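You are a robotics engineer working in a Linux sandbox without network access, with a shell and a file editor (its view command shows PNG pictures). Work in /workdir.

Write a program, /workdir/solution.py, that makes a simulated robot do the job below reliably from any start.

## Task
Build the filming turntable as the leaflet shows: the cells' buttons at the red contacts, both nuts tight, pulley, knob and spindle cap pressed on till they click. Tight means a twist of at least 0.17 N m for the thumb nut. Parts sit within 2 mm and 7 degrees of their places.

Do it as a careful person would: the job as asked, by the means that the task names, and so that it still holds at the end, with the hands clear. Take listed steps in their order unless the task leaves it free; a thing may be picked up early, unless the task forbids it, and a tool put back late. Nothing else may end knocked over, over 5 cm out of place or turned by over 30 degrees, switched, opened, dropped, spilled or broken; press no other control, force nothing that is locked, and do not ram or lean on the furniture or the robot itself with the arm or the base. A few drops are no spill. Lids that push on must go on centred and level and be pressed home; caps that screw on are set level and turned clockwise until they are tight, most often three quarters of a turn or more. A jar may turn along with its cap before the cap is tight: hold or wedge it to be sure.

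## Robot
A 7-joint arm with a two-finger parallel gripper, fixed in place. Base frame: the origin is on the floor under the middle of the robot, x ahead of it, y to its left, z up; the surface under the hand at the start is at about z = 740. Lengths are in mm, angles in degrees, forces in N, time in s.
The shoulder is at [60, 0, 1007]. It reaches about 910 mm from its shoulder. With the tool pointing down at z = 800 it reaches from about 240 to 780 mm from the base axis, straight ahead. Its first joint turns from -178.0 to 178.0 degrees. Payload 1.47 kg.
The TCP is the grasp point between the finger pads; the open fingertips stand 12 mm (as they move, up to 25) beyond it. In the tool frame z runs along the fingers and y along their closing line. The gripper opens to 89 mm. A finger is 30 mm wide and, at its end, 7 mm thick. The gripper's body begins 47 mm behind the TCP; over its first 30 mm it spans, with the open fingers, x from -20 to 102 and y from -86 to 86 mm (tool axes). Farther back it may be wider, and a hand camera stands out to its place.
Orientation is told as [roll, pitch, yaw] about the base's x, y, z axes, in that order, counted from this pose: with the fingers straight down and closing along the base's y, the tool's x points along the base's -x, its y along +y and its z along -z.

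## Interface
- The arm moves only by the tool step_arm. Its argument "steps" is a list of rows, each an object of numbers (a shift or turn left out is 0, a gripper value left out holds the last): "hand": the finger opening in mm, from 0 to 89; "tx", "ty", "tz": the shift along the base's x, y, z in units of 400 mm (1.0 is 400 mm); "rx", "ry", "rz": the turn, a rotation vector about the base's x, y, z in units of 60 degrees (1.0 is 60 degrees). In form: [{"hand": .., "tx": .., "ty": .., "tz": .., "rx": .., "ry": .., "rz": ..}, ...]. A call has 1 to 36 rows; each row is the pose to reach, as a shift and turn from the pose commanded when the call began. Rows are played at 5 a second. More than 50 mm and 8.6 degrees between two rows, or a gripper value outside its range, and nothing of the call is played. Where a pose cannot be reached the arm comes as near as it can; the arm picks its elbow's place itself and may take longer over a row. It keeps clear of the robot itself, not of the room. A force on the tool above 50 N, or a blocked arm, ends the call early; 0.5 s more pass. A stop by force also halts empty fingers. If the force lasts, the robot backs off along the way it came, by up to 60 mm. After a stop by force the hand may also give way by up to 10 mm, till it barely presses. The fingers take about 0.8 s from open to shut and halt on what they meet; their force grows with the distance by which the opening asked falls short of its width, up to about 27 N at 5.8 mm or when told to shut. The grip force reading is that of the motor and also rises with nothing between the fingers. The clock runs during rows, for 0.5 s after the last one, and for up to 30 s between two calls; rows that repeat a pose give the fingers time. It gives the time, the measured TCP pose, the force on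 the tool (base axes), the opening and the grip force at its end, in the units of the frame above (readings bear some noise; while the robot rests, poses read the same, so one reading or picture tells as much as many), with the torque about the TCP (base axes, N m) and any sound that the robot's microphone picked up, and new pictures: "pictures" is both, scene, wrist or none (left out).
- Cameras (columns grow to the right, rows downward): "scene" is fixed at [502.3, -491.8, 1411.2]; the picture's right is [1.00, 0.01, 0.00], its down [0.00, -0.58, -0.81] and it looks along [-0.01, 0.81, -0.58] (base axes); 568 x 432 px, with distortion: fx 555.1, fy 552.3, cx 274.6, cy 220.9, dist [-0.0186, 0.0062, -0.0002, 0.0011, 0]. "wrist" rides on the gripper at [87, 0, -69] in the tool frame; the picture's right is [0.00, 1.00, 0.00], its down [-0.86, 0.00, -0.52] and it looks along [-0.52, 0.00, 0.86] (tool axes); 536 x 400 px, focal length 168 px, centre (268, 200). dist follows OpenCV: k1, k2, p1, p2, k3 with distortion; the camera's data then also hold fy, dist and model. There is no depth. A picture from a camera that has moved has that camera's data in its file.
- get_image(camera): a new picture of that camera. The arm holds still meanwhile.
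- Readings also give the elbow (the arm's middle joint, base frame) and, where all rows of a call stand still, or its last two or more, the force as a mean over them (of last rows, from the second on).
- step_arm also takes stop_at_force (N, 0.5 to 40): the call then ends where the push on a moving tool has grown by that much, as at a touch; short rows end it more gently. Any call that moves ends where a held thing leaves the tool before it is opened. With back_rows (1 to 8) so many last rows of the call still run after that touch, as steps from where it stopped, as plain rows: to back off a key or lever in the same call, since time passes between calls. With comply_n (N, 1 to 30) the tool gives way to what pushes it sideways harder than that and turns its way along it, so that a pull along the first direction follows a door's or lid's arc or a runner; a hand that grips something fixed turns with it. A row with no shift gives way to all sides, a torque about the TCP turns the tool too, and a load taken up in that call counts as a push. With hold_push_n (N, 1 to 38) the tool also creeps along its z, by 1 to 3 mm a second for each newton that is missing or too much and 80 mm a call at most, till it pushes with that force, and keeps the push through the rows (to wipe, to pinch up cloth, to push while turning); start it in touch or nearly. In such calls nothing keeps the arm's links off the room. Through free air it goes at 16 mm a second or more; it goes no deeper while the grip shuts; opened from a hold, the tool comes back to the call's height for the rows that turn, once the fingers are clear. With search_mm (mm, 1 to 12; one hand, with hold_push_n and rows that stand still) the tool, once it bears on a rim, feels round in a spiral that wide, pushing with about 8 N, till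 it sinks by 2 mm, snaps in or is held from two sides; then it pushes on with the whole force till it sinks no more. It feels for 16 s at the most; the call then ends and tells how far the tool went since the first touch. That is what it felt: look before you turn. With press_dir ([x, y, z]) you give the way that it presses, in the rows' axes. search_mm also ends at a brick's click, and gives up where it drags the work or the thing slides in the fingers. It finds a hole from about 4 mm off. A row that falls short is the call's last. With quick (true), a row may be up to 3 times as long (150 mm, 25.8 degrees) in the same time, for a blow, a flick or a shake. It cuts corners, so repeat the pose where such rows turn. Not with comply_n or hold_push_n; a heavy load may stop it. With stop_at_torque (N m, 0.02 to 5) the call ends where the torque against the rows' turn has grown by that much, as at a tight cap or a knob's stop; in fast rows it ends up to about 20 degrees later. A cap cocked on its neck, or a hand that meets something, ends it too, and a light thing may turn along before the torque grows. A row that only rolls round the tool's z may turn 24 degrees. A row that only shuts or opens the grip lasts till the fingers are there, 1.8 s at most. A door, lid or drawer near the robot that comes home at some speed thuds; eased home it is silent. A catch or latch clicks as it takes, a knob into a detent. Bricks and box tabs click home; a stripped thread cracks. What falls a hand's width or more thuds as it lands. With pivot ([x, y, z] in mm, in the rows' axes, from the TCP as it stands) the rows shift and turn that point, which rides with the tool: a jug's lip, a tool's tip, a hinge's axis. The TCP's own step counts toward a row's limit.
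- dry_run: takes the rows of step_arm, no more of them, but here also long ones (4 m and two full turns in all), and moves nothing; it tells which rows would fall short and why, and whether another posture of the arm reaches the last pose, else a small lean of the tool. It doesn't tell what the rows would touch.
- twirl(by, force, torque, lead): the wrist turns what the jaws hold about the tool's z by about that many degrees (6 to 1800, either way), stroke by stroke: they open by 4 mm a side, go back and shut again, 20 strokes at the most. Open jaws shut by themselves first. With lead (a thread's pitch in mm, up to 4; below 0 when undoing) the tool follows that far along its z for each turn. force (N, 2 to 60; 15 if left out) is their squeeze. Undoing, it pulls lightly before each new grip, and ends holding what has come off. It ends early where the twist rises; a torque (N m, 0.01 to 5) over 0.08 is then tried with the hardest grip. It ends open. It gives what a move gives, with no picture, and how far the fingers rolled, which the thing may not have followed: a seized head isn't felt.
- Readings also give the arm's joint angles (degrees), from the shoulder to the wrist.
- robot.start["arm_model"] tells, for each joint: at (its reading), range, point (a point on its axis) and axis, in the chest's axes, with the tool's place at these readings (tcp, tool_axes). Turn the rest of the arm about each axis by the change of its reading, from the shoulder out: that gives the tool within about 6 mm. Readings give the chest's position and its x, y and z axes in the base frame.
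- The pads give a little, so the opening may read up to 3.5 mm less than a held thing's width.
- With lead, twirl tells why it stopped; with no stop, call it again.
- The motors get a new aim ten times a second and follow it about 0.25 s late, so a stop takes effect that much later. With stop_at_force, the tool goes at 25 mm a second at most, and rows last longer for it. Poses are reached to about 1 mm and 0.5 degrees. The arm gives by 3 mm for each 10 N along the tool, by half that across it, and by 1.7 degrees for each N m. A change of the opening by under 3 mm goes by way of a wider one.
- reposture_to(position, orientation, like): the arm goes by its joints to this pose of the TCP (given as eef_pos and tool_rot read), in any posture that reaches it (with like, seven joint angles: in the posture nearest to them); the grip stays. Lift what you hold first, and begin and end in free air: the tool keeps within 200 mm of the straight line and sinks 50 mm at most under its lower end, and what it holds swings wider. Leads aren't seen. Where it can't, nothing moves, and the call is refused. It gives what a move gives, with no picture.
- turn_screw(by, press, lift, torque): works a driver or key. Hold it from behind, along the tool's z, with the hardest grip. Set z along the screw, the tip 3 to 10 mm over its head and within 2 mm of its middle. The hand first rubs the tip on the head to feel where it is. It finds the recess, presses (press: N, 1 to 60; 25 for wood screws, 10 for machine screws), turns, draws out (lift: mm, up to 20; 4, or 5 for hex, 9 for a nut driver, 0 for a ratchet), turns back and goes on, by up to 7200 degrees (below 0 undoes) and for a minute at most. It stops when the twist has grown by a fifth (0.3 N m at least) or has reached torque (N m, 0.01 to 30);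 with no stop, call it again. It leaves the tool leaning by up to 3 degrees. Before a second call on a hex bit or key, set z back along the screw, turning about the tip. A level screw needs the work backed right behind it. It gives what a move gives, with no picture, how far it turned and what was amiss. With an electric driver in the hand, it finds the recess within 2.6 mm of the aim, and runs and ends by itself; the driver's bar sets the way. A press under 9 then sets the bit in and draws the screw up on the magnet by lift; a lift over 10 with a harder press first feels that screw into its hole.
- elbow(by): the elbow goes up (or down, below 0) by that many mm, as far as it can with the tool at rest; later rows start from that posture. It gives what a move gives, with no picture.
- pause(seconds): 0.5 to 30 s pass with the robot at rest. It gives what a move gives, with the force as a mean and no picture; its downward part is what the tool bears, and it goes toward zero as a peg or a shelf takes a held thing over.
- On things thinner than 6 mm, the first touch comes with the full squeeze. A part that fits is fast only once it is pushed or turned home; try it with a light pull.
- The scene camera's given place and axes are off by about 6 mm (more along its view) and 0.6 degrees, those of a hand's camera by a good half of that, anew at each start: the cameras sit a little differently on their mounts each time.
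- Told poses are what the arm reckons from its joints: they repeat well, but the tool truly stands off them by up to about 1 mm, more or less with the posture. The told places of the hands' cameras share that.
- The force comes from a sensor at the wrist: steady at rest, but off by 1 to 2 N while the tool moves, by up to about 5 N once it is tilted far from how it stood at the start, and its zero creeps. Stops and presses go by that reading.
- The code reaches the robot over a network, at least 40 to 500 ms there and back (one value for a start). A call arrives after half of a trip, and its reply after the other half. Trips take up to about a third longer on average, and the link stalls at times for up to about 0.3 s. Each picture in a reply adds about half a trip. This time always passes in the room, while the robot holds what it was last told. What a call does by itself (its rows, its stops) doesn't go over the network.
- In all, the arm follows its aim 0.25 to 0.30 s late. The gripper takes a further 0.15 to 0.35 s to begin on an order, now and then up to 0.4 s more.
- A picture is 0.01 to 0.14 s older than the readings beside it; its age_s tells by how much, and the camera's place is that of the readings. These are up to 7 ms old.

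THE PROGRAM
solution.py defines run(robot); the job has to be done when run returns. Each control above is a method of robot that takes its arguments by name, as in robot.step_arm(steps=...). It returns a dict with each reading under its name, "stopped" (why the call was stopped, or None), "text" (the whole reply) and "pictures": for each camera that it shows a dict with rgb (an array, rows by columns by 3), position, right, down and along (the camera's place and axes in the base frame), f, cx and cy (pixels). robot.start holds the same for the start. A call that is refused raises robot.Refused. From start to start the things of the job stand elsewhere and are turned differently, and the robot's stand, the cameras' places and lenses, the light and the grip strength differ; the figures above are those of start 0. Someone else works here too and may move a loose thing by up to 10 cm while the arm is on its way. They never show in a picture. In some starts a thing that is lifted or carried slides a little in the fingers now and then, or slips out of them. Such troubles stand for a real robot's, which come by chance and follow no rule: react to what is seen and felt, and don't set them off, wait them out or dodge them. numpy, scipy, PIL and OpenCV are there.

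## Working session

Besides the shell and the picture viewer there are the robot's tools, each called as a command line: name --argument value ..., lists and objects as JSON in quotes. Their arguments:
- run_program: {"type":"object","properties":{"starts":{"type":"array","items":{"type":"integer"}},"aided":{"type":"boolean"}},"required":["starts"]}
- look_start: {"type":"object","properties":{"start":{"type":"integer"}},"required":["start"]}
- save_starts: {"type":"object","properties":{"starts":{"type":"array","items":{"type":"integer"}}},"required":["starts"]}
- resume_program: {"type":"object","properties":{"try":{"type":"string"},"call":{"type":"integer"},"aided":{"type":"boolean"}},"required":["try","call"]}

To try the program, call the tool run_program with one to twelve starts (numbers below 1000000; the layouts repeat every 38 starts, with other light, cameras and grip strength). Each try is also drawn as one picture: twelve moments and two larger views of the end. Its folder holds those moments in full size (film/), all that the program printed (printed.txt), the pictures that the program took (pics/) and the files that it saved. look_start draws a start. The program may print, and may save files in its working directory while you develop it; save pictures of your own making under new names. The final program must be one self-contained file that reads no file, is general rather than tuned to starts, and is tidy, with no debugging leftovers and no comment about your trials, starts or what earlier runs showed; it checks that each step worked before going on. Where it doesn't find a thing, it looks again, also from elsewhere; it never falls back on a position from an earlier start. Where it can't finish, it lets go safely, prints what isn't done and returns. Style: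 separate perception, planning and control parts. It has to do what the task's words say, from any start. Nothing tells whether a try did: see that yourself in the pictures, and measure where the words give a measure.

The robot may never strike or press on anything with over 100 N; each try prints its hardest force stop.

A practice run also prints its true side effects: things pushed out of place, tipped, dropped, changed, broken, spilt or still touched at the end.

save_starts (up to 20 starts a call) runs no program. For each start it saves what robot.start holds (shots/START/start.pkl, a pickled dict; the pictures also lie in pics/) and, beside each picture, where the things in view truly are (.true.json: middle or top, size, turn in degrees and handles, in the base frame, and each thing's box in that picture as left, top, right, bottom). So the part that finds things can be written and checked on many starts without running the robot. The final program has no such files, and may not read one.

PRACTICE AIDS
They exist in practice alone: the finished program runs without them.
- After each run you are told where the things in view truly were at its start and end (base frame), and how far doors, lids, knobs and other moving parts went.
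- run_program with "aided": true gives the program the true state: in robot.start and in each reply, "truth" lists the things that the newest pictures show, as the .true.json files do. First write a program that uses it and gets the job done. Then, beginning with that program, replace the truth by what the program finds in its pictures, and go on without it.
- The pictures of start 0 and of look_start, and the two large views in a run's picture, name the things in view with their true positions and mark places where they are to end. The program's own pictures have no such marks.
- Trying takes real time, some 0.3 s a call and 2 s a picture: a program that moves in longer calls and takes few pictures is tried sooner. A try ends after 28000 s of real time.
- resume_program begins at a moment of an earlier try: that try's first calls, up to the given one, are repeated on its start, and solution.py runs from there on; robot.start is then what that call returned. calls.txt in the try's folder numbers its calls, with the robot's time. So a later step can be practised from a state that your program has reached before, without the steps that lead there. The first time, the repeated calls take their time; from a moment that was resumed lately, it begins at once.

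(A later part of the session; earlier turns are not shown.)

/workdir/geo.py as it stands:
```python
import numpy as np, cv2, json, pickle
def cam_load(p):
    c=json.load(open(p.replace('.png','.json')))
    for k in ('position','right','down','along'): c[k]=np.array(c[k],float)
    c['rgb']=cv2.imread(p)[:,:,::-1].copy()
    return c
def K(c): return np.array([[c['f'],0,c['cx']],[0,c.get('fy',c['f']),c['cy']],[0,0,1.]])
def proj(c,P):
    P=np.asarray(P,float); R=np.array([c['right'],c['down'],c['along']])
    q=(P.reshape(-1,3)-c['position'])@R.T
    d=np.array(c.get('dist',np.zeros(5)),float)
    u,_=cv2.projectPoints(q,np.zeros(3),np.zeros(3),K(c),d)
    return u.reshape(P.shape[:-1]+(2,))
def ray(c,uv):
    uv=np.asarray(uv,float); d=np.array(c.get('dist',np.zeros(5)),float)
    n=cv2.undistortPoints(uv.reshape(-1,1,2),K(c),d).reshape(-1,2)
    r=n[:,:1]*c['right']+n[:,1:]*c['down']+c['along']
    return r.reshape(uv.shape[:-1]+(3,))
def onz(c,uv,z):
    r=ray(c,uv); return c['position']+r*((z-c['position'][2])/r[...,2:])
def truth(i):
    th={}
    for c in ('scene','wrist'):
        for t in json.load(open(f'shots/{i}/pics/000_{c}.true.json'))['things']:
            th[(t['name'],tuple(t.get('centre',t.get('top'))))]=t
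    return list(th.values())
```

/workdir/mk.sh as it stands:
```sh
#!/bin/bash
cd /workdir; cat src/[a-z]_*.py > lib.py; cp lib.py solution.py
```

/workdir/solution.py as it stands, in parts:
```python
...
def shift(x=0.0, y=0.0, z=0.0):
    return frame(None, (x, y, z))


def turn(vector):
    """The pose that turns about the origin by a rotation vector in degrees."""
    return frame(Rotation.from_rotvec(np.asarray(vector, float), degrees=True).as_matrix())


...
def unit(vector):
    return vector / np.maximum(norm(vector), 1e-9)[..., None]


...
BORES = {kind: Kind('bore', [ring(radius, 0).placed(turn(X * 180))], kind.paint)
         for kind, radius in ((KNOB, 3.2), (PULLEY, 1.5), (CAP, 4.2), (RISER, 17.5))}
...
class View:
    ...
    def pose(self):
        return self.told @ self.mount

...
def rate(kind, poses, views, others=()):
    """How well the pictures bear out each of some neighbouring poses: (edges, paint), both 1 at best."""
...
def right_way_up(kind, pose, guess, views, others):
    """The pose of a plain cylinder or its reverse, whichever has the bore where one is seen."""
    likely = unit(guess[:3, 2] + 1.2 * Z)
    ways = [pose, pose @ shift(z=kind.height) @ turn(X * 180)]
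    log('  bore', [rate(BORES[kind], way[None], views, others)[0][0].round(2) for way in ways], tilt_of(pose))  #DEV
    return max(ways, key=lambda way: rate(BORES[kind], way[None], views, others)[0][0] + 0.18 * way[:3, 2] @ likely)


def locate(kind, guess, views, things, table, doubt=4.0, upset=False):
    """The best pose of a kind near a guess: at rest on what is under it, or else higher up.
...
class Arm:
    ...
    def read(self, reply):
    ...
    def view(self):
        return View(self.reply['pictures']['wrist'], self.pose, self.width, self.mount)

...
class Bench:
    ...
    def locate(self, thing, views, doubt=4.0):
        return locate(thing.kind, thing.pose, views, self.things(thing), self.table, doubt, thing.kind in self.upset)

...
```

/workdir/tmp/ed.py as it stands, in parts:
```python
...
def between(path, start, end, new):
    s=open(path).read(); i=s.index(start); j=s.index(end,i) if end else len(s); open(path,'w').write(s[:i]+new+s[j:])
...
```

```bash
cd /workdir && cat src/g_arm.py; sed -n 1,300p src/h_job.py
```

```text
# ======================================================================================================================
# Control
# ======================================================================================================================

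class Arm:
    """Plays poses on the robot and keeps its latest readings. `aim` is the pose that the robot was last told."""

    def __init__(self, robot):
        self.robot = robot
        self.mount = np.eye(4)
        self.sounds = []
        self.read(robot.start)
        self.aim = self.pose
        self.camera = inverse(self.pose) @ self.view().told

    def read(self, reply):
        self.reply = reply
        rotation = Rotation.from_euler('xyz', reply['tool_rot'], degrees=True).as_matrix()
        self.pose = frame(rotation @ FINGERS_DOWN[:3, :3], reply['eef_pos'])
        self.width = reply['gripper_width']
        self.force = np.array(reply['ft_force'])
        self.torque = np.array(reply['torque'])
        self.stopped = reply['stopped']
        self.truth = reply.get('truth') or []  #DEV
        self.calls = getattr(self, 'calls', -1) + 1  #DEV
        self.shots = getattr(self, 'shots', -1) + ('wrist' in (reply.get('pictures') or {}))  #DEV
        self.sounds += re.findall(r'snap|click|pop|crack', ' '.join(re.findall(r'heard:.*', reply['text'])))
        log('    ', reply['time'], 'P%d' % self.shots * ('wrist' in (reply.get('pictures') or {})), self.pose[:3, 3], 'w', self.width, reply['grip_force'], 'F', self.force, 'T', self.torque, (self.stopped or '')[:70], *re.findall(r'(?im)^.*(?:heard|reach|went).*$', reply['text']))  #DEV

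    def call(self, control, **arguments):
        try:
            self.read(getattr(self.robot, control)(**arguments))
        except self.robot.Refused as refusal:
            raise Trouble(f'the robot refused a move: {refusal}') from refusal

    def view(self):
        return View(self.reply['pictures']['wrist'], self.pose, self.width, self.mount)

    def rows(self, poses, hands):
        rows = []
        for pose, hand in zip(poses, hands if isinstance(hands, list) else [hands] * len(poses)):
            values = np.concatenate([(pose[:3, 3] - self.aim[:3, 3]) / 400, turn_between(self.aim, pose) / 60])
            rows.append(dict(zip(('tx', 'ty', 'tz', 'rx', 'ry', 'rz'), values.tolist())))
            if hand is not None:
                rows[-1]['hand'] = float(np.clip(hand, 0, OPEN))
        return rows

    def play(self, poses, hands=None, **options):
        """One call of step_arm. Where it did not play out, the aim is worked out from the reading."""
        self.call('step_arm', steps=self.rows(poses, hands), **options)
        if self.stopped and "on the row's line" in self.stopped:
            path = np.array([pose for a, b in zip([self.aim] + poses, poses) for pose in line(a, b, 0.1, 0.3)])
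            self.aim = path[np.argmin(norm(path[:, :3, 3] - self.pose[:3, 3]) + 50 * norm(path[:, :3, 0] - self.pose[:3, 0]))]
        elif self.stopped or 'out of reach' in self.reply['text']:
            self.aim = self.pose
        else:
            self.aim = poses[-1]

    def follow(self, poses, hand=None, look=False):
        """Plays any number of poses through free air; returns the view from the last if asked to look."""
        poses = poses + poses[-1:] * 2
        while poses:
            count = 1
            while count < min(len(poses), 36) and norm(turn_between(self.aim, poses[count])) < 160:
                count += 1
            now, poses = poses[:count], poses[count:]
            self.play(now, hand, **({'pictures': 'wrist'} if look and not poses else {}))
            if self.stopped:
                raise Trouble('the arm was ' + self.stopped)
            miss = norm(self.pose[:3, 3] - now[-1][:3, 3])
            if miss > 25:
                raise Trouble('the arm fell short of a pose')
        if miss > 1.8:
            log('  resync', miss)  #DEV
            self.aim = self.pose
        return self.view() if look else None

    def feel(self, goal, force, step):
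        """Goes straight to a pose in rows of that step, unless it is pushed back by that force; says whether it was."""
        poses = line(self.aim, goal, max(step, norm(goal[:3, 3] - self.aim[:3, 3]) / 34))
        self.play(poses + poses[-1:], stop_at_force=force)
        return bool(self.stopped)

    def rise(self, by):
        self.follow(line(self.aim, within_reach(raised(self.aim, by)), 7.0))

    def grip(self, hand, **options):
        self.play([self.aim] * 2, hand, **options)

    def search(self, force, width):
        """Feels round for the way down and pushes on, then takes the push off again."""
        self.play([self.aim] * 5, hold_push_n=force, search_mm=width, press_dir=[0, 0, -1])
        if not self.stopped:
            self.play(line(self.aim, raised(self.aim, 0.6 * max(self.force[2], 0)), 3.0))
        self.aim = self.pose

    def unwind(self):
        """Turns the last joint away from its ends."""
        self.follow(line(self.aim, self.aim @ turn(Z * -0.3 * self.reply['joint angles'][6])))

    def raise_elbow(self):
        """Brings the elbow back over the line from the shoulder to the wrist if it has drifted aside."""
        side = direction(azimuth(apply(self.pose, -Z * WRIST_BACK)) + 90)
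        if abs((self.reply['elbow'] - SHOULDER) @ side) > 70:
            self.call('elbow', by=150)


# ======================================================================================================================
# The job
# ======================================================================================================================

SEARCH_ORDER = (PLATTER, RISER, DRIVE, COVER, CELL, BOARD, IDLER, KNOB, NUT, BEARING, CAP, PULLEY, MOTOR, BALL)
TABLE_GUESS = 740.0
AWKWARD = 8.5                        # a transfer that costs more is worth a detour
CREEP = 0.5                          # a slowly sinking hand ends this much too far out
NO_LOAD = np.zeros((0, 3))

# Tours of the camera over the table: its height, and its places to the right of the base and beyond it.
TOURS = [(230, [(-330, -190), (-165, -190), (0, -190), (165, -190), (330, -190),
                (400, -10), (230, -10), (60, -10), (-130, -10), (-320, -10)]),
         (185, [(-400, -80), (-400, -250), (-250, -290), (-90, -260), (80, -290), (240, -260), (410, -290), (490, -130),
                (470, 40), (320, -100), (300, 70), (150, -100), (150, 50), (0, -110), (-30, 50), (-170, -110),
                (-220, 50), (-400, 70)])]


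class Bench:
    """What is known of the things on the table, and the looks that keep it up to date."""

    def __init__(self, arm):
        self.arm = arm
        self.table = TABLE_GUESS
        self.base = None
        self.fixtures, self.loose, self.filled = [], [], []
        self.refuted = []            # sightings that a close look or a grip has disproved
        self.upset = set()           # the kinds that may have fallen
        self.ground = NO_LOAD        # points that are known to be on the table
        self.base_views = []         # the latest close views of the base

    def things(self, without=None):
        fitted = [Thing(seat.kind, self.base.pose @ seat.pose) for seat in self.filled]
        return [thing for thing in [self.base] + self.fixtures + fitted + self.loose if thing not in (None, without)]

    def go(self, pose, hand=None, look=False, load=NO_LOAD, extra=()):
        self.arm.raise_elbow()
        width = max(hand or 0, self.arm.width)
        return self.arm.follow(route(self.arm.aim, pose, self.things() + list(extra), self.table, width, load), hand, look)

    def hover(self, pose, least, hand=None, load=NO_LOAD):
        """Goes above a pose, by that much at least and clear of all things, and returns the view from there."""
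        height = safe_height([pose], self.things(), self.table, hand or self.arm.width, load)
        return self.go(within_reach(raised(pose, max(least, height - pose[2, 3]))), hand, True, load)

    def look_at(self, place, height=135.0, extra=()):
        """Two views of a place from above; extra things are kept clear of as well."""
        things = self.things() + list(extra)
        return [self.go(viewpoint(place, things, self.table, self.arm.camera, self.arm.aim, height, side * height / 4),
                        OPEN, True, extra=extra) for side in (-1, 1)]

    def find_base(self):
        for bearing in (40, 0, 75, -35):
            above = pose_of(430, bearing, self.table + 270, 22)
            views = [self.go(above, OPEN, True)]
            chart = Chart(views, self.table, SHOULDER + 580 * direction(bearing), 450)
            tried = [assess(BASE, search(BASE, pose, views, (6, 6, 10, 0, 0, 3)), views) for pose in chart.places(BASE, 3)]
            base = max(tried, key=lambda thing: thing.score)
            if base.score > BASE.least:
                self.base = Thing(BASE, upright(*base.position[:2], self.table, yaw_of(base.pose)))
                return views[0]
        raise Trouble('the base is not to be seen')

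    def find_base_again(self):
        self.find_base()
        for _ in range(2):
            self.base_views = self.look_at(self.base.position + Z * 30)
            self.refit_base(self.base_views)

    def set_up(self):
        """Finds the base, feels its height and calibrates the camera on it."""
        self.arm.mount[:] = np.eye(4)
        overview = self.find_base()
        distance, bearing = stance(self.base.pose)[:2]
        views = [self.go(pose_of(distance - 75, bearing, self.table + 95, twist=twist), OPEN, True)
                 for twist in (-140, -70, 0, 70, 140)]
        views += [self.go(within_reach(pose_of(distance - 50, bearing + np.degrees(aside / distance), self.table + 130, 20)),
                          OPEN, True) for aside in (150, -150)]
        self.base = calibrate(self.base.pose, views + [overview])
        if min(assess(BASE, self.base.pose, [view]).score for view in views) < 0.25:
            raise Trouble('the views of the base do not agree')
        spot = stance(self.base.pose @ shift(25, -45))
        lean = max(0.0, (spot[0] - 690) / 4)
        pads = shift(-15 * np.sign(lean), 0, fingertip(4))
        above = pose_of(*spot[:2], self.table + PLATE + 12, lean) @ inverse(pads)
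        self.go(above, 4)
        if not self.arm.feel(raised(above, -30), 4, 1.0):
            raise Trouble('the base is not felt where it is seen')
        self.table = self.base.pose[2, 3] = (self.arm.pose @ pads)[2, 3] - PLATE
        self.base, self.base_views = calibrate(self.base.pose, views + [overview]), views[1:4:2]
        log('table', self.table, 'base', self.base.position, yaw_of(self.base.pose), self.base.score, 'mount', self.arm.mount[:3, 3], [round(assess(BASE, self.base.pose, [v]).score, 2) for v in views])  #DEV

    def tour(self, height, stations):
        bearing = azimuth(self.base.position)
        views = []
        for along, across in stations:
            eye = self.base.position + direction(bearing - 90) * along + direction(bearing) * across
            pose = pose_of(max(norm((eye - SHOULDER)[:2]) - 50, 280), azimuth(eye), self.table + height - 97, 25)
            pose[2, 3] = max(pose[2, 3], safe_height([pose], self.things(), self.table, OPEN, NO_LOAD))
            views.append(self.go(within_reach(pose), OPEN, True))
        return views

    def survey(self, tour=TOURS[0]):
        """Looks over the whole table, drops the things that are gone and adds those that were not known."""
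        views = self.tour(*tour)
        chart = Chart(views, self.table, self.base.position, 600)
        if not any(thing.kind is LEAFLET for thing in self.fixtures):
            self.fixtures += [thing for thing in [discover_leaflet(chart, self.base)] if thing and thing.score > LEAFLET.least]
        if not any(thing.kind is TRAY for thing in self.fixtures):
            self.fixtures += discover(chart, TRAY, 1, self.things())
        log('  fixtures', [(t.kind.name, t.position, round(t.score, 2)) for t in self.fixtures])  #DEV
        for thing in list(self.loose):
            near = nearest(views, thing.pose)
            if len(near) > 1 and self.locate(thing, near).score < thing.kind.least / 2:
                log('  gone', thing.kind.name)  #DEV
                self.loose.remove(thing)
        self.look_for_missing(chart)
        sure = [thing for thing in self.things() if thing.kind in (BASE, TRAY) or thing.score > 0.6]
        self.ground = np.concatenate([self.ground] + [apply(thing.pose, thing.kind.edges[::20, 0]) for thing in sure])
        return chart

    def locate(self, thing, views, doubt=4.0):
        return locate(thing.kind, thing.pose, views, self.things(thing), self.table, doubt, thing.kind in self.upset)

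    def missing(self, kind):
        return KIT[kind] - sum(thing.kind is kind for thing in self.things())

    def look_for_missing(self, chart, kinds=SEARCH_ORDER, **options):
        for kind in kinds:
            if self.missing(kind) > 0:
                found = discover(chart, kind, self.missing(kind), self.things(), self.refuted, kind in self.upset, **options)
                self.loose += found
                log('  found', kind.name, self.missing(kind), [(t.position, round(t.score, 2), round(tilt_of(t.pose))) for t in found])  #DEV

    def look_round(self, kind, places):
        """Looks for a thing that was moved or has fallen near one of these places."""
        for place in places:
            if self.missing(kind) > 0:
                place = np.append(place[:2], self.table)
                chart = Chart(self.look_at(place, 190.0), self.table, place, 180)
                self.look_for_missing(chart, [kind], extra_rests=(9.0,))

    def inspect(self, target):
        """Takes two close looks at a loose thing and brings it and its neighbours up to date."""
        place = apply(target.pose, Z * target.kind.height / 2)
        self.loose.remove(target)
        self.refuted.append(target)
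        views = self.look_at(place, extra=[target])
        self.loose.append(self.refuted.pop())
        for thing in list(self.loose):
            if thing is target or (apart(thing.pose, target.pose) < 50 + target.kind.radius + thing.kind.radius
                                   and len(nearest(views, thing.pose)) == 2):
                seen = self.locate(thing, views, 6.0)
                log('  seen', thing.kind.name, seen.position, seen.position - thing.position, round(seen.score, 2), round(tilt_of(seen.pose)))  #DEV
                if seen.score > 0.8 * thing.kind.least:
                    thing.pose, thing.score = seen.pose, seen.score
                elif thing.score > 0.55 and rate(thing.kind, seen.pose[None], views)[0][0] > 0.65:
                    thing.pose = seen.pose           # its outline is there, and a glare hides its colour
                elif thing is target:
                    self.loose.remove(thing)
                    self.refuted.append(thing)
        self.look_for_missing(Chart(views, self.table, place, 130))
        return views

    def covering_base(self, extra):
        return solids_of([thing for thing in self.things() if thing.kind in KIT] + list(extra), self.base.pose, 150)

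    def shows_base(self, view, extra=()):
        """Whether a view shows the base about where it was."""
        others = self.covering_base(extra)
        pose = search(BASE, self.base.pose, [view], (3, 3, 0, 0, 0, 1.5), others, 3, 80)
        log('  shows base', np.ravel(rate(BASE, pose[None], [view], others)), pose[:3, 3] - self.base.position)  #DEV
        return rate(BASE, pose[None], [view], others)[0][0] > 0.33

    def refit_base(self, views, extra=()):
        """Follows the base, which slides a little under the work."""
        others = self.covering_base(extra)
        pose = search(BASE, self.base.pose, views, (4, 4, 0, 0, 0, 2), others, 4, 120)
        pose = fit(BASE, pose, views, (2, 2, 2, 0, 0, 1), others)
        log('  base', pose[:3, 3] - self.base.position, round(wrap(yaw_of(pose) - yaw_of(self.base.pose)), 2), np.array([assess(BASE, pose, [v], others).score for v in views]))  #DEV
        self.base.pose = upright(*pose[:2, 3], self.table, yaw_of(pose))

    def examine(self, seat, height):
        """Looks at a seat; returns the part as seen there and how far it is from home."""
        kind = seat.kind
        part = Thing(kind, self.base.pose @ seat.pose)
        views = self.base_views = self.look_at(apply(part.pose, Z * kind.height / 2), height, [part])
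        self.refit_base(views, [part])
        home = self.base.pose @ seat.pose
        others = solids_of(self.things(), home, 80)
        yaw = 3.0 * bool(kind.symmetry)
        pose = search(kind, home, views, (3, 3, 5, 0, 0, yaw), others, 5, 200)
        seen = assess(kind, fit(kind, pose, views, (2, 2, 2, 0, 0, yaw), others), views, others)
        nominal = assess(kind, home, views, others)
        log('  examined', apply(inverse(home), seen.position), round(yaw_of(inverse(home) @ seen.pose), 1), 'score', round(seen.score, 2), 'nominal', round(nominal.score, 2))  #DEV
        truth_of(self.arm, kind.name, home @ shift(z=kind.height / 2))  #DEV
        if nominal.score > 0.85 * seen.score:
            return Thing(kind, home, max(seen.score, nominal.score)), 0.0
        return seen, norm(np.maximum(seen.position - home[:3, 3], (-np.inf, -np.inf, 0)))


class Builder:
    """Takes the parts to their seats, checks each and puts right what went wrong."""

    def __init__(self, robot):
        self.arm = Arm(robot)
        self.bench = Bench(self.arm)
        self.load = None             # the thing in the hand, with its pose in the tool frame
        self.gripped = None          # that pose, the opening and the view when the fingers had just shut
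        self.drawn = False           # whether the cover has been drawn in
        self.astray = None           # the kind of a part that is not accounted for, and where it was last
        self.seat = None             # the seat that is being filled

    # Finding

    def fetch(self, seat):
        """A loose thing for a seat that a close look confirms, and the views of it."""
        bench, kind = self.bench, seat.kind
        hunts = self.hunts(kind)
        for _ in range(16):
            known = [thing for thing in bench.loose if thing.kind is kind]
            if not known:
                if not next(hunts, False):
                    break
                continue
            thing = max(known, key=lambda each: (apart(each.pose, bench.base.pose @ seat.pose) < 15, each.score))
            views = bench.inspect(thing)
            if thing in bench.loose:
                return thing, views
            log('  not there', thing.position)  #DEV
            if thing.score > thing.kind.least:
                bench.look_round(kind, [thing.position])
        raise Trouble(f'the {kind.name} is not to be found')

    def hunts(self, kind):
        """Ever wider looks for a kind; yields after each."""
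        bench = self.bench
        for thing in [thing for thing in bench.loose if tilt_of(thing.pose) > ASLANT and thing.kind.radius > 20]:
            place = thing.position
            self.move_aside(thing)
            bench.look_round(kind, [place])
            yield True
        for tour in TOURS[::-1]:
            chart = bench.survey(tour)
            yield True
            bench.upset.add(kind)
            for _ in range(3):
                bench.look_for_missing(chart, [kind], lenience=0.5, extra_rests=(9.0,))
                yield True
            bench.refuted.clear()

    # Taking and carrying

    def load_points(self):
        return apply(self.load.pose, self.load.kind.edges[::5, 0])

    def holding(self):
        return self.load is not None and self.arm.width > self.gripped[1] - 3

    def check_load(self):
        if not self.holding():
            raise Trouble(f'the {self.load.kind.name} has left the fingers')

    def take_hold(self, thing, plan, views):
        arm, bench, kind = self.arm, self.bench, thing.kind
        view = bench.hover(thing.pose @ plan.tool, 28, min(plan.width + PICK_SPARE + 14, OPEN))
        others = solids_of(bench.things(thing), thing.pose, 80)
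        before = rate(kind, thing.pose[None], views, others)[0][0]
        thing.pose = fit(kind, thing.pose, views + [view], (1, 1, 0, 0, 0, 1 * bool(kind.symmetry)), others, (1.5, 1.2))
        now = rate(kind, search(kind, thing.pose, [view], (1.5, 1.5, 0, 0, 0, 0), others, 2, 40)[None], [view], others)[0][0]
        log('  last look', round(before, 2), round(now, 2))  #DEV
        truth_of(arm, kind.name, thing.pose @ shift(z=kind.height / 2))  #DEV
        if now < min(0.2, before / 3) and len(view.outline(kind, thing.pose, others)[0]) > 10:
            raise Trouble(f'the {kind.name} is no longer where it was')
        take = thing.pose @ plan.tool
        arm.follow(line(arm.aim, within_reach(raised(take, arm.aim[2, 3] - take[2, 3])), 10.0), plan.width + PICK_SPARE)
        if arm.feel(take, 4, 2.5) and arm.pose[2, 3] > take[2, 3] + 2:
            raise Trouble(f'the fingers met something above the {kind.name}')
        arm.grip(0, pictures='wrist')
        error = (inverse(arm.pose) @ thing.pose)[:3, 3] - inverse(plan.tool)[:3, 3]
        log('  gripped', error, 'width', arm.width, plan.width)  #DEV
        bench.loose.remove(thing)
        self.astray = kind, thing.position
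        widths = [hold.width for hold in HOLDS[kind]] if tilt_of(thing.pose) > FALLEN else [plan.width]
        if not any(-2.2 < arm.width - width < 1.1 for width in widths):
            arm.grip(plan.width + PICK_SPARE)
            raise Trouble(f'the fingers did not close on the {kind.name} as they should')
        self.load = Thing(kind, shift(*error * (1, 0, 1)) @ inverse(plan.tool))
        self.gripped = self.load.pose, arm.width, arm.view()

    def pick(self, thing, plan, views):
        self.take_hold(thing, plan, views)
        self.arm.rise(20)
        self.check_load()

    def carry(self, goal, least):
        """Brings the load above its goal and looks how it now lies in the fingers; returns the view."""
        view = self.bench.hover(goal @ inverse(self.load.pose), least, None, self.load_points())
```

```bash
cd /workdir && sed -n 301,700p src/h_job.py
```

```text
        self.check_load()
        held, _, before = self.gripped
        self.load.pose = slide_between(self.load.kind, held, before, view) @ held
        truth_of(self.arm, self.load.kind.name, self.arm.pose @ held @ shift(z=self.load.kind.height / 2))  #DEV
        return view

    def release(self):
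        self.check_load()
        self.arm.grip(self.gripped[1] + RELEASE_SPARE + 0.5)
        self.astray, self.load = (self.load.kind, self.arm.pose[:3, 3]), None
        self.arm.rise(35)

    def put_down(self, goal):
        """Sets the load on the table."""
        kind = self.load.kind
        self.carry(goal, 20)
        tool = goal @ inverse(self.load.pose)
        if not self.arm.feel(raised(tool, 10), 4, 4.0):
            self.arm.feel(raised(tool, -10), 3, 1.0)
        self.release()
        middle = np.append(apply(goal, Z * kind.height / 2)[:2], self.bench.table)
        lying = kind in TUMBLING and tilt_of(goal) > FALLEN
        self.bench.loose.append(Thing(kind, laid(kind, goal, middle) if lying else upright(*middle, yaw_of(goal)), 1.0))
        self.astray = None

    def spots_for(self, kind, near):
        bench = self.bench
        return free_spots(kind, bench.things(), bench.ground, bench.table, near)[:60:12]

    def stage(self, thing, views, spots):
        """Sets a thing down on one of the spots, if there is a way to; says whether it did."""
        plans = []
        for spot in spots * (not self.burdens(thing)):
            if all(plan.cost > 15 for plan, _ in plans):
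                plan = plan_transfer(thing, spot, self.bench.things(thing), self.bench.table, False)
                plans += [(plan, spot)] * bool(plan)
        if plans:
            plan, spot = min(plans, key=lambda each: each[0].cost)
            log('  stage', plan.cost, stance(thing.pose @ plan.tool), spot[:3, 3], inverse(plan.tool)[:3, 3], plan.width, 'tilt', tilt_of(thing.pose), tilt_of(spot @ plan.turn), stance(spot @ plan.turn @ plan.tool))  #DEV
            self.pick(thing, plan, views)
            self.put_down(spot @ plan.turn)
        return bool(plans)

    def move_aside(self, thing, depth=2):
        """Puts a thing level on a free spot in easy reach, after clearing away what hinders that."""
        bench = self.bench
        log('  move aside', thing.kind.name)  #DEV
        for _ in range(3):
            views = bench.inspect(thing)
            spots = self.spots_for(thing.kind, thing.position)
            if thing not in bench.loose or self.stage(thing, views, spots):
                return
            hindrance = self.hindrance(thing, spots[0], False) if spots and depth else None
            if not hindrance:
                break
            self.move_aside(hindrance, depth - 1)
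        if thing.score < 0.45:
            bench.loose.remove(thing)
            bench.refuted.append(thing)
        raise Trouble(f'the {thing.kind.name} cannot be taken where it lies')

    def better_staged(self, thing, goal, cost):
        """The free spots from which a thing would be much easier to fit than at that cost."""
        others = self.bench.things(thing)
        spots = self.spots_for(thing.kind, thing.position)[:3] if cost > AWKWARD and thing.kind is not CELL else []
        plans = [plan_transfer(Thing(thing.kind, spot), goal, others, self.bench.table) for spot in spots]
        return [spot for spot, plan in zip(spots, plans) if plan and plan.cost < cost - 4]

    def burdens(self, thing):
        """The loose things that lie on a thing."""
        relief = Relief([thing], 0.0, thing.position, 160.0)
        return [other for other in self.bench.loose if other is not thing and other.position[2] > thing.position[2] + 2
                and relief.gap(other.pose[None], other.kind.edges[:, 0], 0.0)[0] < 8]

    def hindrance(self, thing, goal, exact):
        """The loose thing that has to go first for a thing to be taken to a goal, or None if that would not help."""
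        bench = self.bench
        burdens = self.burdens(thing)
        if burdens:
            return burdens[0]
        near = sorted((other for other in bench.loose if other is not thing),
                      key=lambda other: min(apart(other.pose, thing.pose), apart(other.pose, goal)) - other.kind.radius)[:4]
        for gone in [[other] for other in near] + [near]:
            if plan_transfer(thing, goal, [other for other in bench.things(thing) if other not in gone], bench.table, exact):
                return gone[0]
        return None

    def draw_in(self, cover, goal):
        """Slides the cover along the tray's rails toward the robot, till it can be gripped."""
        arm, bench = self.arm, self.bench
        hook = plan_hook(cover, bench.things(cover), bench.table)
        if not hook:
            raise Trouble('the cover is out of reach')
        tool, way = hook
        fixed = [thing for thing in bench.things() if thing not in bench.loose]
        plans = {by: plan_transfer(Thing(COVER, moved(cover.pose, way * by)), goal, fixed, bench.table) for by in range(16, 65, 8)}
        by = min(plans, key=lambda each: plans[each].cost if plans[each] else 100 - each / 10)
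        log('  draw', {k: p and round(p.cost, 1) for k, p in plans.items()})  #DEV
        swept = Relief([Thing(COVER, moved(cover.pose, way * step)) for step in (0, by / 2, by + 5)], 0.0, cover.position)
        for other in bench.loose:
            tall = other.kind.edges[apply(other.pose, other.kind.edges[:, 0])[:, 2] > cover.position[2] - 0.5, 0]
            if other is not cover and len(tall) and swept.gap(other.pose[None], tall, 3.0)[0] < 50:
                return self.move_aside(other)
        bench.hover(tool, 25, HOOK_WIDTH)
        if arm.feel(tool, 4, 2.0):
            raise Trouble('the fingers met something behind the cover')
        blocked = arm.feel(moved(tool, way * (by + 4)), 7, 2.5)
        drawn = (arm.pose[:3, 3] - tool[:3, 3]) @ way - 4
        arm.follow([moved(arm.aim, -3 * way)])
        arm.rise(30)
        cover.pose, self.drawn = moved(cover.pose, way * max(drawn, 0)), drawn > by / 2
        if blocked:
            raise Trouble('the cover caught on something')

    # Fitting

    def insert(self, seat, goal):
        """Lowers the load onto its seat; `goal` is the tool's pose when it is home."""
        arm, kind = self.arm, seat.kind
        stop = {NUT: NUT_TRAVEL, BALL: BALL_FALL}.get(kind, 0.0)
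        goal = moved(goal, -CREEP * direction(azimuth(goal[:3, 3])))
        end = raised(goal, stop if kind is BALL else -7)

        def height():
            return arm.pose[2, 3] - goal[2, 3]

        def home(tolerance):
            log('  depth', self.bench.base.pose[:3, :3].T @ (arm.pose[:3, 3] - goal[:3, 3]), arm.sounds)  #DEV
            self.check_load()
            if kind in SNAPPING:
                return arm.sounds[-1:] in (['snap'], ['click'])
            sunk = min(first_touch, seat.entry + 1) - height()
            return height() < stop + tolerance or sunk > 0.75 * (seat.entry - stop) > 0

        arm.sounds.clear()
        if arm.feel(raised(goal, seat.entry + 5), 5, 4.0) and height() > seat.entry + 12:
            raise Trouble(f'the {kind.name} met something above its seat')
        arm.feel(end, 5, 1.2)
        first_touch = height()
        for peck in PECKS.get(kind, []):
            if height() > 0.65 * seat.entry:
                log('  peck', peck, height())  #DEV
                aside = self.bench.base.pose[:3, :3] @ peck
                arm.follow([raised(arm.aim, 2), moved(raised(goal, seat.entry + 2), aside)])
                arm.feel(moved(end, aside), 5, 1.2)
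        for search in [(11, 3), (16, 5)] * (kind not in (BOARD, MOTOR)) + [None]:
            if kind in SNAPPING and not home(0) and height() < seat.entry - 3:
                arm.feel(raised(arm.aim, -7 - max(height(), 0)), 13, 1.0)
            if home((0.9 if kind is NUT else 2.2) + 0.7 * (search != (11, 3))):
                break
            if not search or apart(arm.pose, goal) > 5:
                raise Trouble(f'the {kind.name} does not go home')
            arm.search(*search)
        if kind in SNAPPING:
            arm.feel(raised(arm.aim, -5), 6, 0.8)
            home(0)  #DEV

    def screw(self, travel=NUT_TRAVEL):
        """Turns the nut down by about that much, stroke by stroke with a light grip, then tightens it with a hard one."""
        arm, bench = self.arm, self.bench
        start, axis = arm.pose, (arm.pose @ self.load.pose)[:3, 3]
        soft, wide = self.gripped[1] - 2.5, self.gripped[1] + RELEASE_SPARE + 0.5
        first, last = plan_stroke(raised(start, -travel), axis, 25, bench.things(), bench.table)
        pace = 20.0 if lean_of(start) < 3 else 8.0
        log('  strokes', first, last, pace)  #DEV
        total = angle = 0.0

        def reading(near):
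            return near + wrap(yaw_of(screwed(start, axis, near)) - yaw_of(arm.pose))

        def stroke(to, step):
            sunk = min(travel, NUT_LEAD * total / 360) + 0.8
            return [raised(screwed(start, axis, each), -sunk)
                    for each in np.linspace(angle, to, 2 + int(abs(to - angle) / step))[1:]]

        def regrip(at, hand):
            back = stroke(at, pace)
            arm.play([arm.aim] + back + back[-1:] * 3, [wide] * (len(back) + 3) + [hand], quick=True)
            return reading(at)

        def turn_to(to, step, torque):
            arm.play(stroke(to, step), stop_at_torque=torque, quick=step > 8)
            self.check_load()
            reached = reading((angle + to) / 2)
            log('  stroke', total, angle, reached, arm.torque[2], arm.force, (arm.stopped or '')[:40])  #DEV
            return total + reached - angle, reached

        turns, tight = travel / NUT_LEAD, False
        while not tight and total < 360 * (turns + 3):
            late = total > 360 * (turns - 1.5)
            total, angle = turn_to(last, min(pace, 12.0) if late else pace, 0.12)
            if arm.stopped:
                for torque in (0.33, 0.28, 0.2):
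                    angle = regrip(min(angle, last - 52), 0)
                    total, angle = turn_to(angle + 52, 1.5, torque)
                tight = bool(arm.stopped)
            if not tight:
                angle = regrip(first, 0 if late else soft)
        if not tight:
            if not arm.feel(raised(arm.aim, 5), 5, 1.0):
                raise Trouble('the thumb nut does not take its thread')
            arm.follow([raised(arm.aim, -1)])
            print('A thumb nut is on its thread, but it was not felt to be tight.')
            log('!! not felt tight')  #DEV
        if total < 360 * (turns - 2.5):
            log('!! tight early', total)  #DEV
            print('A thumb nut got tight sooner than expected.')

    def verify(self, seat, fast):
        """Looks whether a part is in its seat. If it is not, it counts as loose again, unless it was felt to be fast."""
        bench, kind = self.bench, seat.kind
        for height in (135.0, 160.0):
            seen, off = bench.examine(seat, height)
            if seen.score > 0.6 * kind.least and off < 2.0:
                return
        if seen.score > kind.least and off > 2.5 and not fast:
            bench.loose.append(seen)
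            bench.upset.add(kind)
            self.astray = None
            self.move_aside(seen)
            raise Trouble(f'the {kind.name} was not seated')
        known = list(bench.loose)
        bench.look_round(kind, [seen.position])
        for thing in [thing for thing in bench.loose if thing not in known]:
            if apart(thing.pose, bench.base.pose @ seat.pose) < 4:
                bench.loose.remove(thing)
            elif kind is not BALL or apart(thing.pose, seen.pose) < 60:
                raise Trouble(f'the {kind.name} lies beside its seat')

    def make_way(self, thing, views, goal):
        """The plan for taking a thing to its goal; or None, after a move that makes that easier."""
        bench, askew = self.bench, tilt_of(thing.pose) > ASLANT
        plan = None if askew or self.burdens(thing) else plan_transfer(thing, goal, bench.things(thing), bench.table)
        on_rails = thing.kind is COVER and thing.position[2] > bench.table + 12 and not (askew or self.drawn)
        if not plan or on_rails and plan.cost > AWKWARD:
            hindrance = None if plan or askew else self.hindrance(thing, goal, True)
            if on_rails and not hindrance:
                self.draw_in(thing, goal)
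            else:
                self.move_aside(hindrance or thing)
            return None
        return None if self.stage(thing, views, self.better_staged(thing, goal, plan.cost)) else plan

    def bring(self, thing, views, plan, seat):
        """Takes a thing to its seat and drives it home."""
        arm, bench, kind = self.arm, self.bench, seat.kind
        self.pick(thing, plan, views)
        view = self.carry(bench.base.pose @ seat.pose @ plan.turn, seat.entry + 14)
        held = [Thing(kind, arm.pose @ self.load.pose)]
        if not bench.shows_base(view, held):
            higher = arm.follow(line(arm.aim, within_reach(raised(arm.aim, 60)), 15.0), look=True)
            if not bench.shows_base(higher, [Thing(kind, arm.pose @ self.load.pose)]):
                raise Trouble('the base is not where it was')
            view = self.carry(bench.base.pose @ seat.pose @ plan.turn, seat.entry + 14)
        bench.refit_base(bench.base_views + [view], held)
        self.insert(seat, bench.base.pose @ seat.pose @ plan.turn @ inverse(self.load.pose))
        if kind is NUT:
            self.screw()
        self.release()

    def finish_in_place(self, thing, views, seat):
        """Screws or presses home, if it needs that, a thing that already sits on its seat."""
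        arm, bench, kind = self.arm, self.bench, seat.kind
        if kind is not NUT and kind not in SNAPPING:
            return bench.loose.remove(thing)
        home = bench.base.pose @ seat.pose
        height = np.clip(thing.position[2] - home[2, 3], 0, NUT_TRAVEL if kind is NUT else seat.entry)
        plan = plan_transfer(thing, home, bench.things(thing), bench.table)
        if not plan:
            raise Trouble(f'the {kind.name} cannot be gripped on its seat')
        plan.tool = inverse(thing.pose) @ moved(home @ plan.turn @ plan.tool, thing.position - home[:3, 3])
        self.take_hold(thing, plan, views)
        if kind is NUT:
            self.screw(height)
        else:
            arm.feel(raised(arm.aim, -7 - height), 14, 1.0)
        self.release()

    def install(self, seat):
        """One attempt to fill a seat; says whether it did, or only made way for that."""
        bench, kind = self.bench, seat.kind
        thing, views = self.fetch(seat)
        goal = bench.base.pose @ raised(seat.pose, BALL_FALL * (kind is BALL))
        in_place = apart(thing.pose, goal) < 2.5 and tilt_of(thing.pose) < ASLANT
        if in_place:
            log('!! in place', thing.position - goal[:3, 3])  #DEV
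            self.finish_in_place(thing, views, seat)
        else:
            plan = self.make_way(thing, views, goal)
            if not plan:
                return False
            log('  plan', plan.cost, stance(thing.pose @ plan.tool), stance(goal @ plan.turn @ plan.tool), inverse(plan.tool)[:3, 3], plan.width)  #DEV
            self.bring(thing, views, plan, seat)
        self.verify(seat, kind is NUT or kind in SNAPPING and not in_place)
        bench.filled.append(seat)
        self.astray = None
        return True

    # Putting right

    def free_hand(self):
        """Backs off and sets down what the hand still holds."""
        arm, bench = self.arm, self.bench
        if self.load and not self.holding():
            arm.grip(self.gripped[1] + RELEASE_SPARE)
            self.load = None
        if arm.feel(within_reach(raised(arm.aim, 30)), 15, 4.0) and self.load:
            self.release()
        if self.load:
            spots = self.spots_for(self.load.kind, arm.pose[:3, 3])
            goal = plan_put(self.load, self.gripped[1], spots, bench.things(), bench.table)
            if goal is None:
                raise Trouble(f'there is no room to set the {self.load.kind.name} down')
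            self.put_down(goal)

    def recover(self, thoroughly):
        """Frees the hand after a mishap and looks for what it lost."""
        bench, here = self.bench, self.arm.pose[:3, 3]
        self.free_hand()
        if self.astray:
            (kind, there), self.astray = self.astray, None
            bench.refuted.clear()
            bench.upset.add(kind)
            bench.look_round(kind, np.linspace(here, there, 1 + int(norm((there - here)[:2]) / 110 + 0.5)))
            if kind is self.seat.kind and bench.missing(kind) > 0 and apart(shift(*here), bench.base.pose @ self.seat.pose) < 60:
                seen, _ = bench.examine(self.seat, 135.0)
                bench.loose += [seen] * bool(seen.score > kind.least + 0.1)
            log('  LOST', kind.name, 'from', there, 'at', here, 'call', self.arm.calls, [(t['centre'], t['tilt']) for t in self.arm.truth if kind.name.split()[-1] in t['name']])  #DEV
        if len(bench.ground):
            if not bench.shows_base(bench.look_at(bench.base.position + Z * 30, 170.0)[0]):
                bench.find_base_again()
            if thoroughly:
                bench.survey()

    def persist(self, step, *arguments):
        """Tries a step till it says that it is done."""
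        mishaps, pending = 0, False
        for _ in range(16):
            try:
                if pending:
                    self.recover(mishaps == 3)
                    pending = False
                if step(*arguments) is not False:
                    return
            except Trouble as trouble:
                print('Trying again:', trouble)
                log('!! trouble', trouble, 'call', self.arm.calls)  #DEV
                mishaps, pending = mishaps + 1, True
                if mishaps > 5:
                    break
        raise Trouble('the attempts are used up')

    def build(self):
        self.persist(self.arm.unwind)
        self.persist(self.bench.set_up)
        self.persist(self.bench.survey)
        self.assemble()

    def assemble(self):
        bench = self.bench
        for step in STEPS:
            for seat in sorted(step, key=lambda each: -stance(bench.base.pose @ each.pose)[0]):
                if seat not in bench.filled:
                    log('==', seat.kind.name, self.arm.reply['time'], 'call', self.arm.calls)  #DEV
                    dump(self)  #DEV
                    self.seat = seat
                    self.persist(self.install, seat)

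    def withdraw(self):
        """Leaves the hand empty and well above the table."""
        try:
            self.free_hand()
            self.arm.rise(50)
        except Trouble as trouble:
            print('Could not withdraw as planned:', trouble)


def run(robot):
    builder = Builder(robot)
    try:
        builder.build()
        print('The turntable is built.')
    except Trouble as trouble:
        left = [seat.kind.name for seat in SEATS if seat not in builder.bench.filled]
        print(f'Stopped, as {trouble}. Not fitted:', ', '.join(left))
    builder.withdraw()
```

```bash
cd /workdir && cp -r src tmp/src_old5 && python - <<'EOF'
exec(open('tmp/ed.py').read())
between(d, 'def right_way_up', 'def locate(', '''def right_way_up(kind, pose, guess, views, others):
    """The pose of a plain cylinder or its reverse, whichever has the bore where one is seen."""
    likely = unit(guess[:3, 2] + 1.2 * Z)

    def evidence(way):
        facing = [view for view in views if unit(way[:3, 3] - view.pose[:3, 3]) @ way[:3, 2] > 0.35]
        return rate(BORES[kind], way[None], facing, others)[0][0] + 0.18 * way[:3, 2] @ likely

    return max([pose, pose @ shift(z=kind.height) @ turn(X * 180)], key=evidence)


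''')
EOF
./mk.sh && grep -n -A14 'def right_way_up' solution.py && python -c "import lib" && cat tmp/ed.py && cat tmp/m2.py; nproc; free -g
```

```text
741:def right_way_up(kind, pose, guess, views, others):
742-    """The pose of a plain cylinder or its reverse, whichever has the bore where one is seen."""
743-    likely = unit(guess[:3, 2] + 1.2 * Z)
744-
745-    def evidence(way):
746-        facing = [view for view in views if unit(way[:3, 3] - view.pose[:3, 3]) @ way[:3, 2] > 0.35]
747-        return rate(BORES[kind], way[None], facing, others)[0][0] + 0.18 * way[:3, 2] @ likely
748-
749-    return max([pose, pose @ shift(z=kind.height) @ turn(X * 180)], key=evidence)
750-
751-
752-def locate(kind, guess, views, things, table, doubt=4.0, upset=False):
753-    """The best pose of a kind near a guess: at rest on what is under it, or else higher up.
754-
755-    The board may also lie aslant, and so may a thing that is upset; a squat one even on its side or its head."""
def sub(path, old, new, count=1):
    s=open(path).read(); assert old in s, (path, old[:60]); open(path,'w').write(s.replace(old,new,count))
def between(path, start, end, new):
    s=open(path).read(); i=s.index(start); j=s.index(end,i) if end else len(s); open(path,'w').write(s[:i]+new+s[j:])
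c='src/c_kit.py'; d='src/d_see.py'; e='src/e_reach.py'; f='src/f_plan.py'; g='src/g_arm.py'; h='src/h_job.py'
import sys,resource,importlib.util,os; sys.path.insert(0,'.')
from tmp.c1 import *
import geo,lib
rss=lambda: resource.getrusage(resource.RUSAGE_SELF).ru_maxrss//1024
class A: pass
def bench_of(run):
    L=open(f'runs/{run}/log.txt').read()
    m=re.search(r'^table ([\d.]+) base \[(.*?)\] (\S+)',L,re.M); table=float(m[1]); pos=[float(x) for x in m[2].split()]
    n=9 if int(run[:3])>=20 else 7
    mount=np.eye(4); V=run_views(run,mount,n+10)
    cache=f'runs/{run}/cal.pkl'
    if os.path.exists(cache): mount[:],pose=pickle.load(open(cache,'rb'))
    else:
        pose=calibrate(upright(*pos[:2],table,float(m[3])),[V[k] for k in list(range(2,n))+[1]]).pose; pickle.dump((mount,pose),open(cache,'wb'))
    b=Bench(A()); b.table=table; b.base=Thing(BASE,pose); tour=[V[k] for k in range(n,n+10)]; b.tour=lambda *a:tour
    return b
if __name__=='__main__':
  for run in sys.argv[1:]:
    try: b=bench_of(run)
    except Exception as ex: print(run,'skip',repr(ex)[:50]); continue
    t=time.process_time(); b.survey(); t=time.process_time()-t
    lay=int(run.split('start')[1])%38; T=geo.truth(lay); bad=[]
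    for x in T:
        k=NAMES.get(x['name']) or next((k for k in KIT if k.name.split()[-1] in x['name']),None)
        if k in KIT and 'centre' in x:
            if not any(l.kind is k and norm(l.position[:2]-x['centre'][:2])<5 for l in b.loose): bad.append(k.name)
    print(run,'t %.0f'%t,'rss',rss(),'n',len(b.loose),[f.kind.name for f in b.fixtures],'unmatched truth',bad,'low',[(l.kind.name,round(float(l.score),2)) for l in b.loose if l.score<.5],'missing',[k.name for k in KIT if b.missing(k)],flush=True)
2
               total        used        free      shared  buff/cache   available
Mem:               3           0           3           0           0           3
Swap:              0           0           0
```

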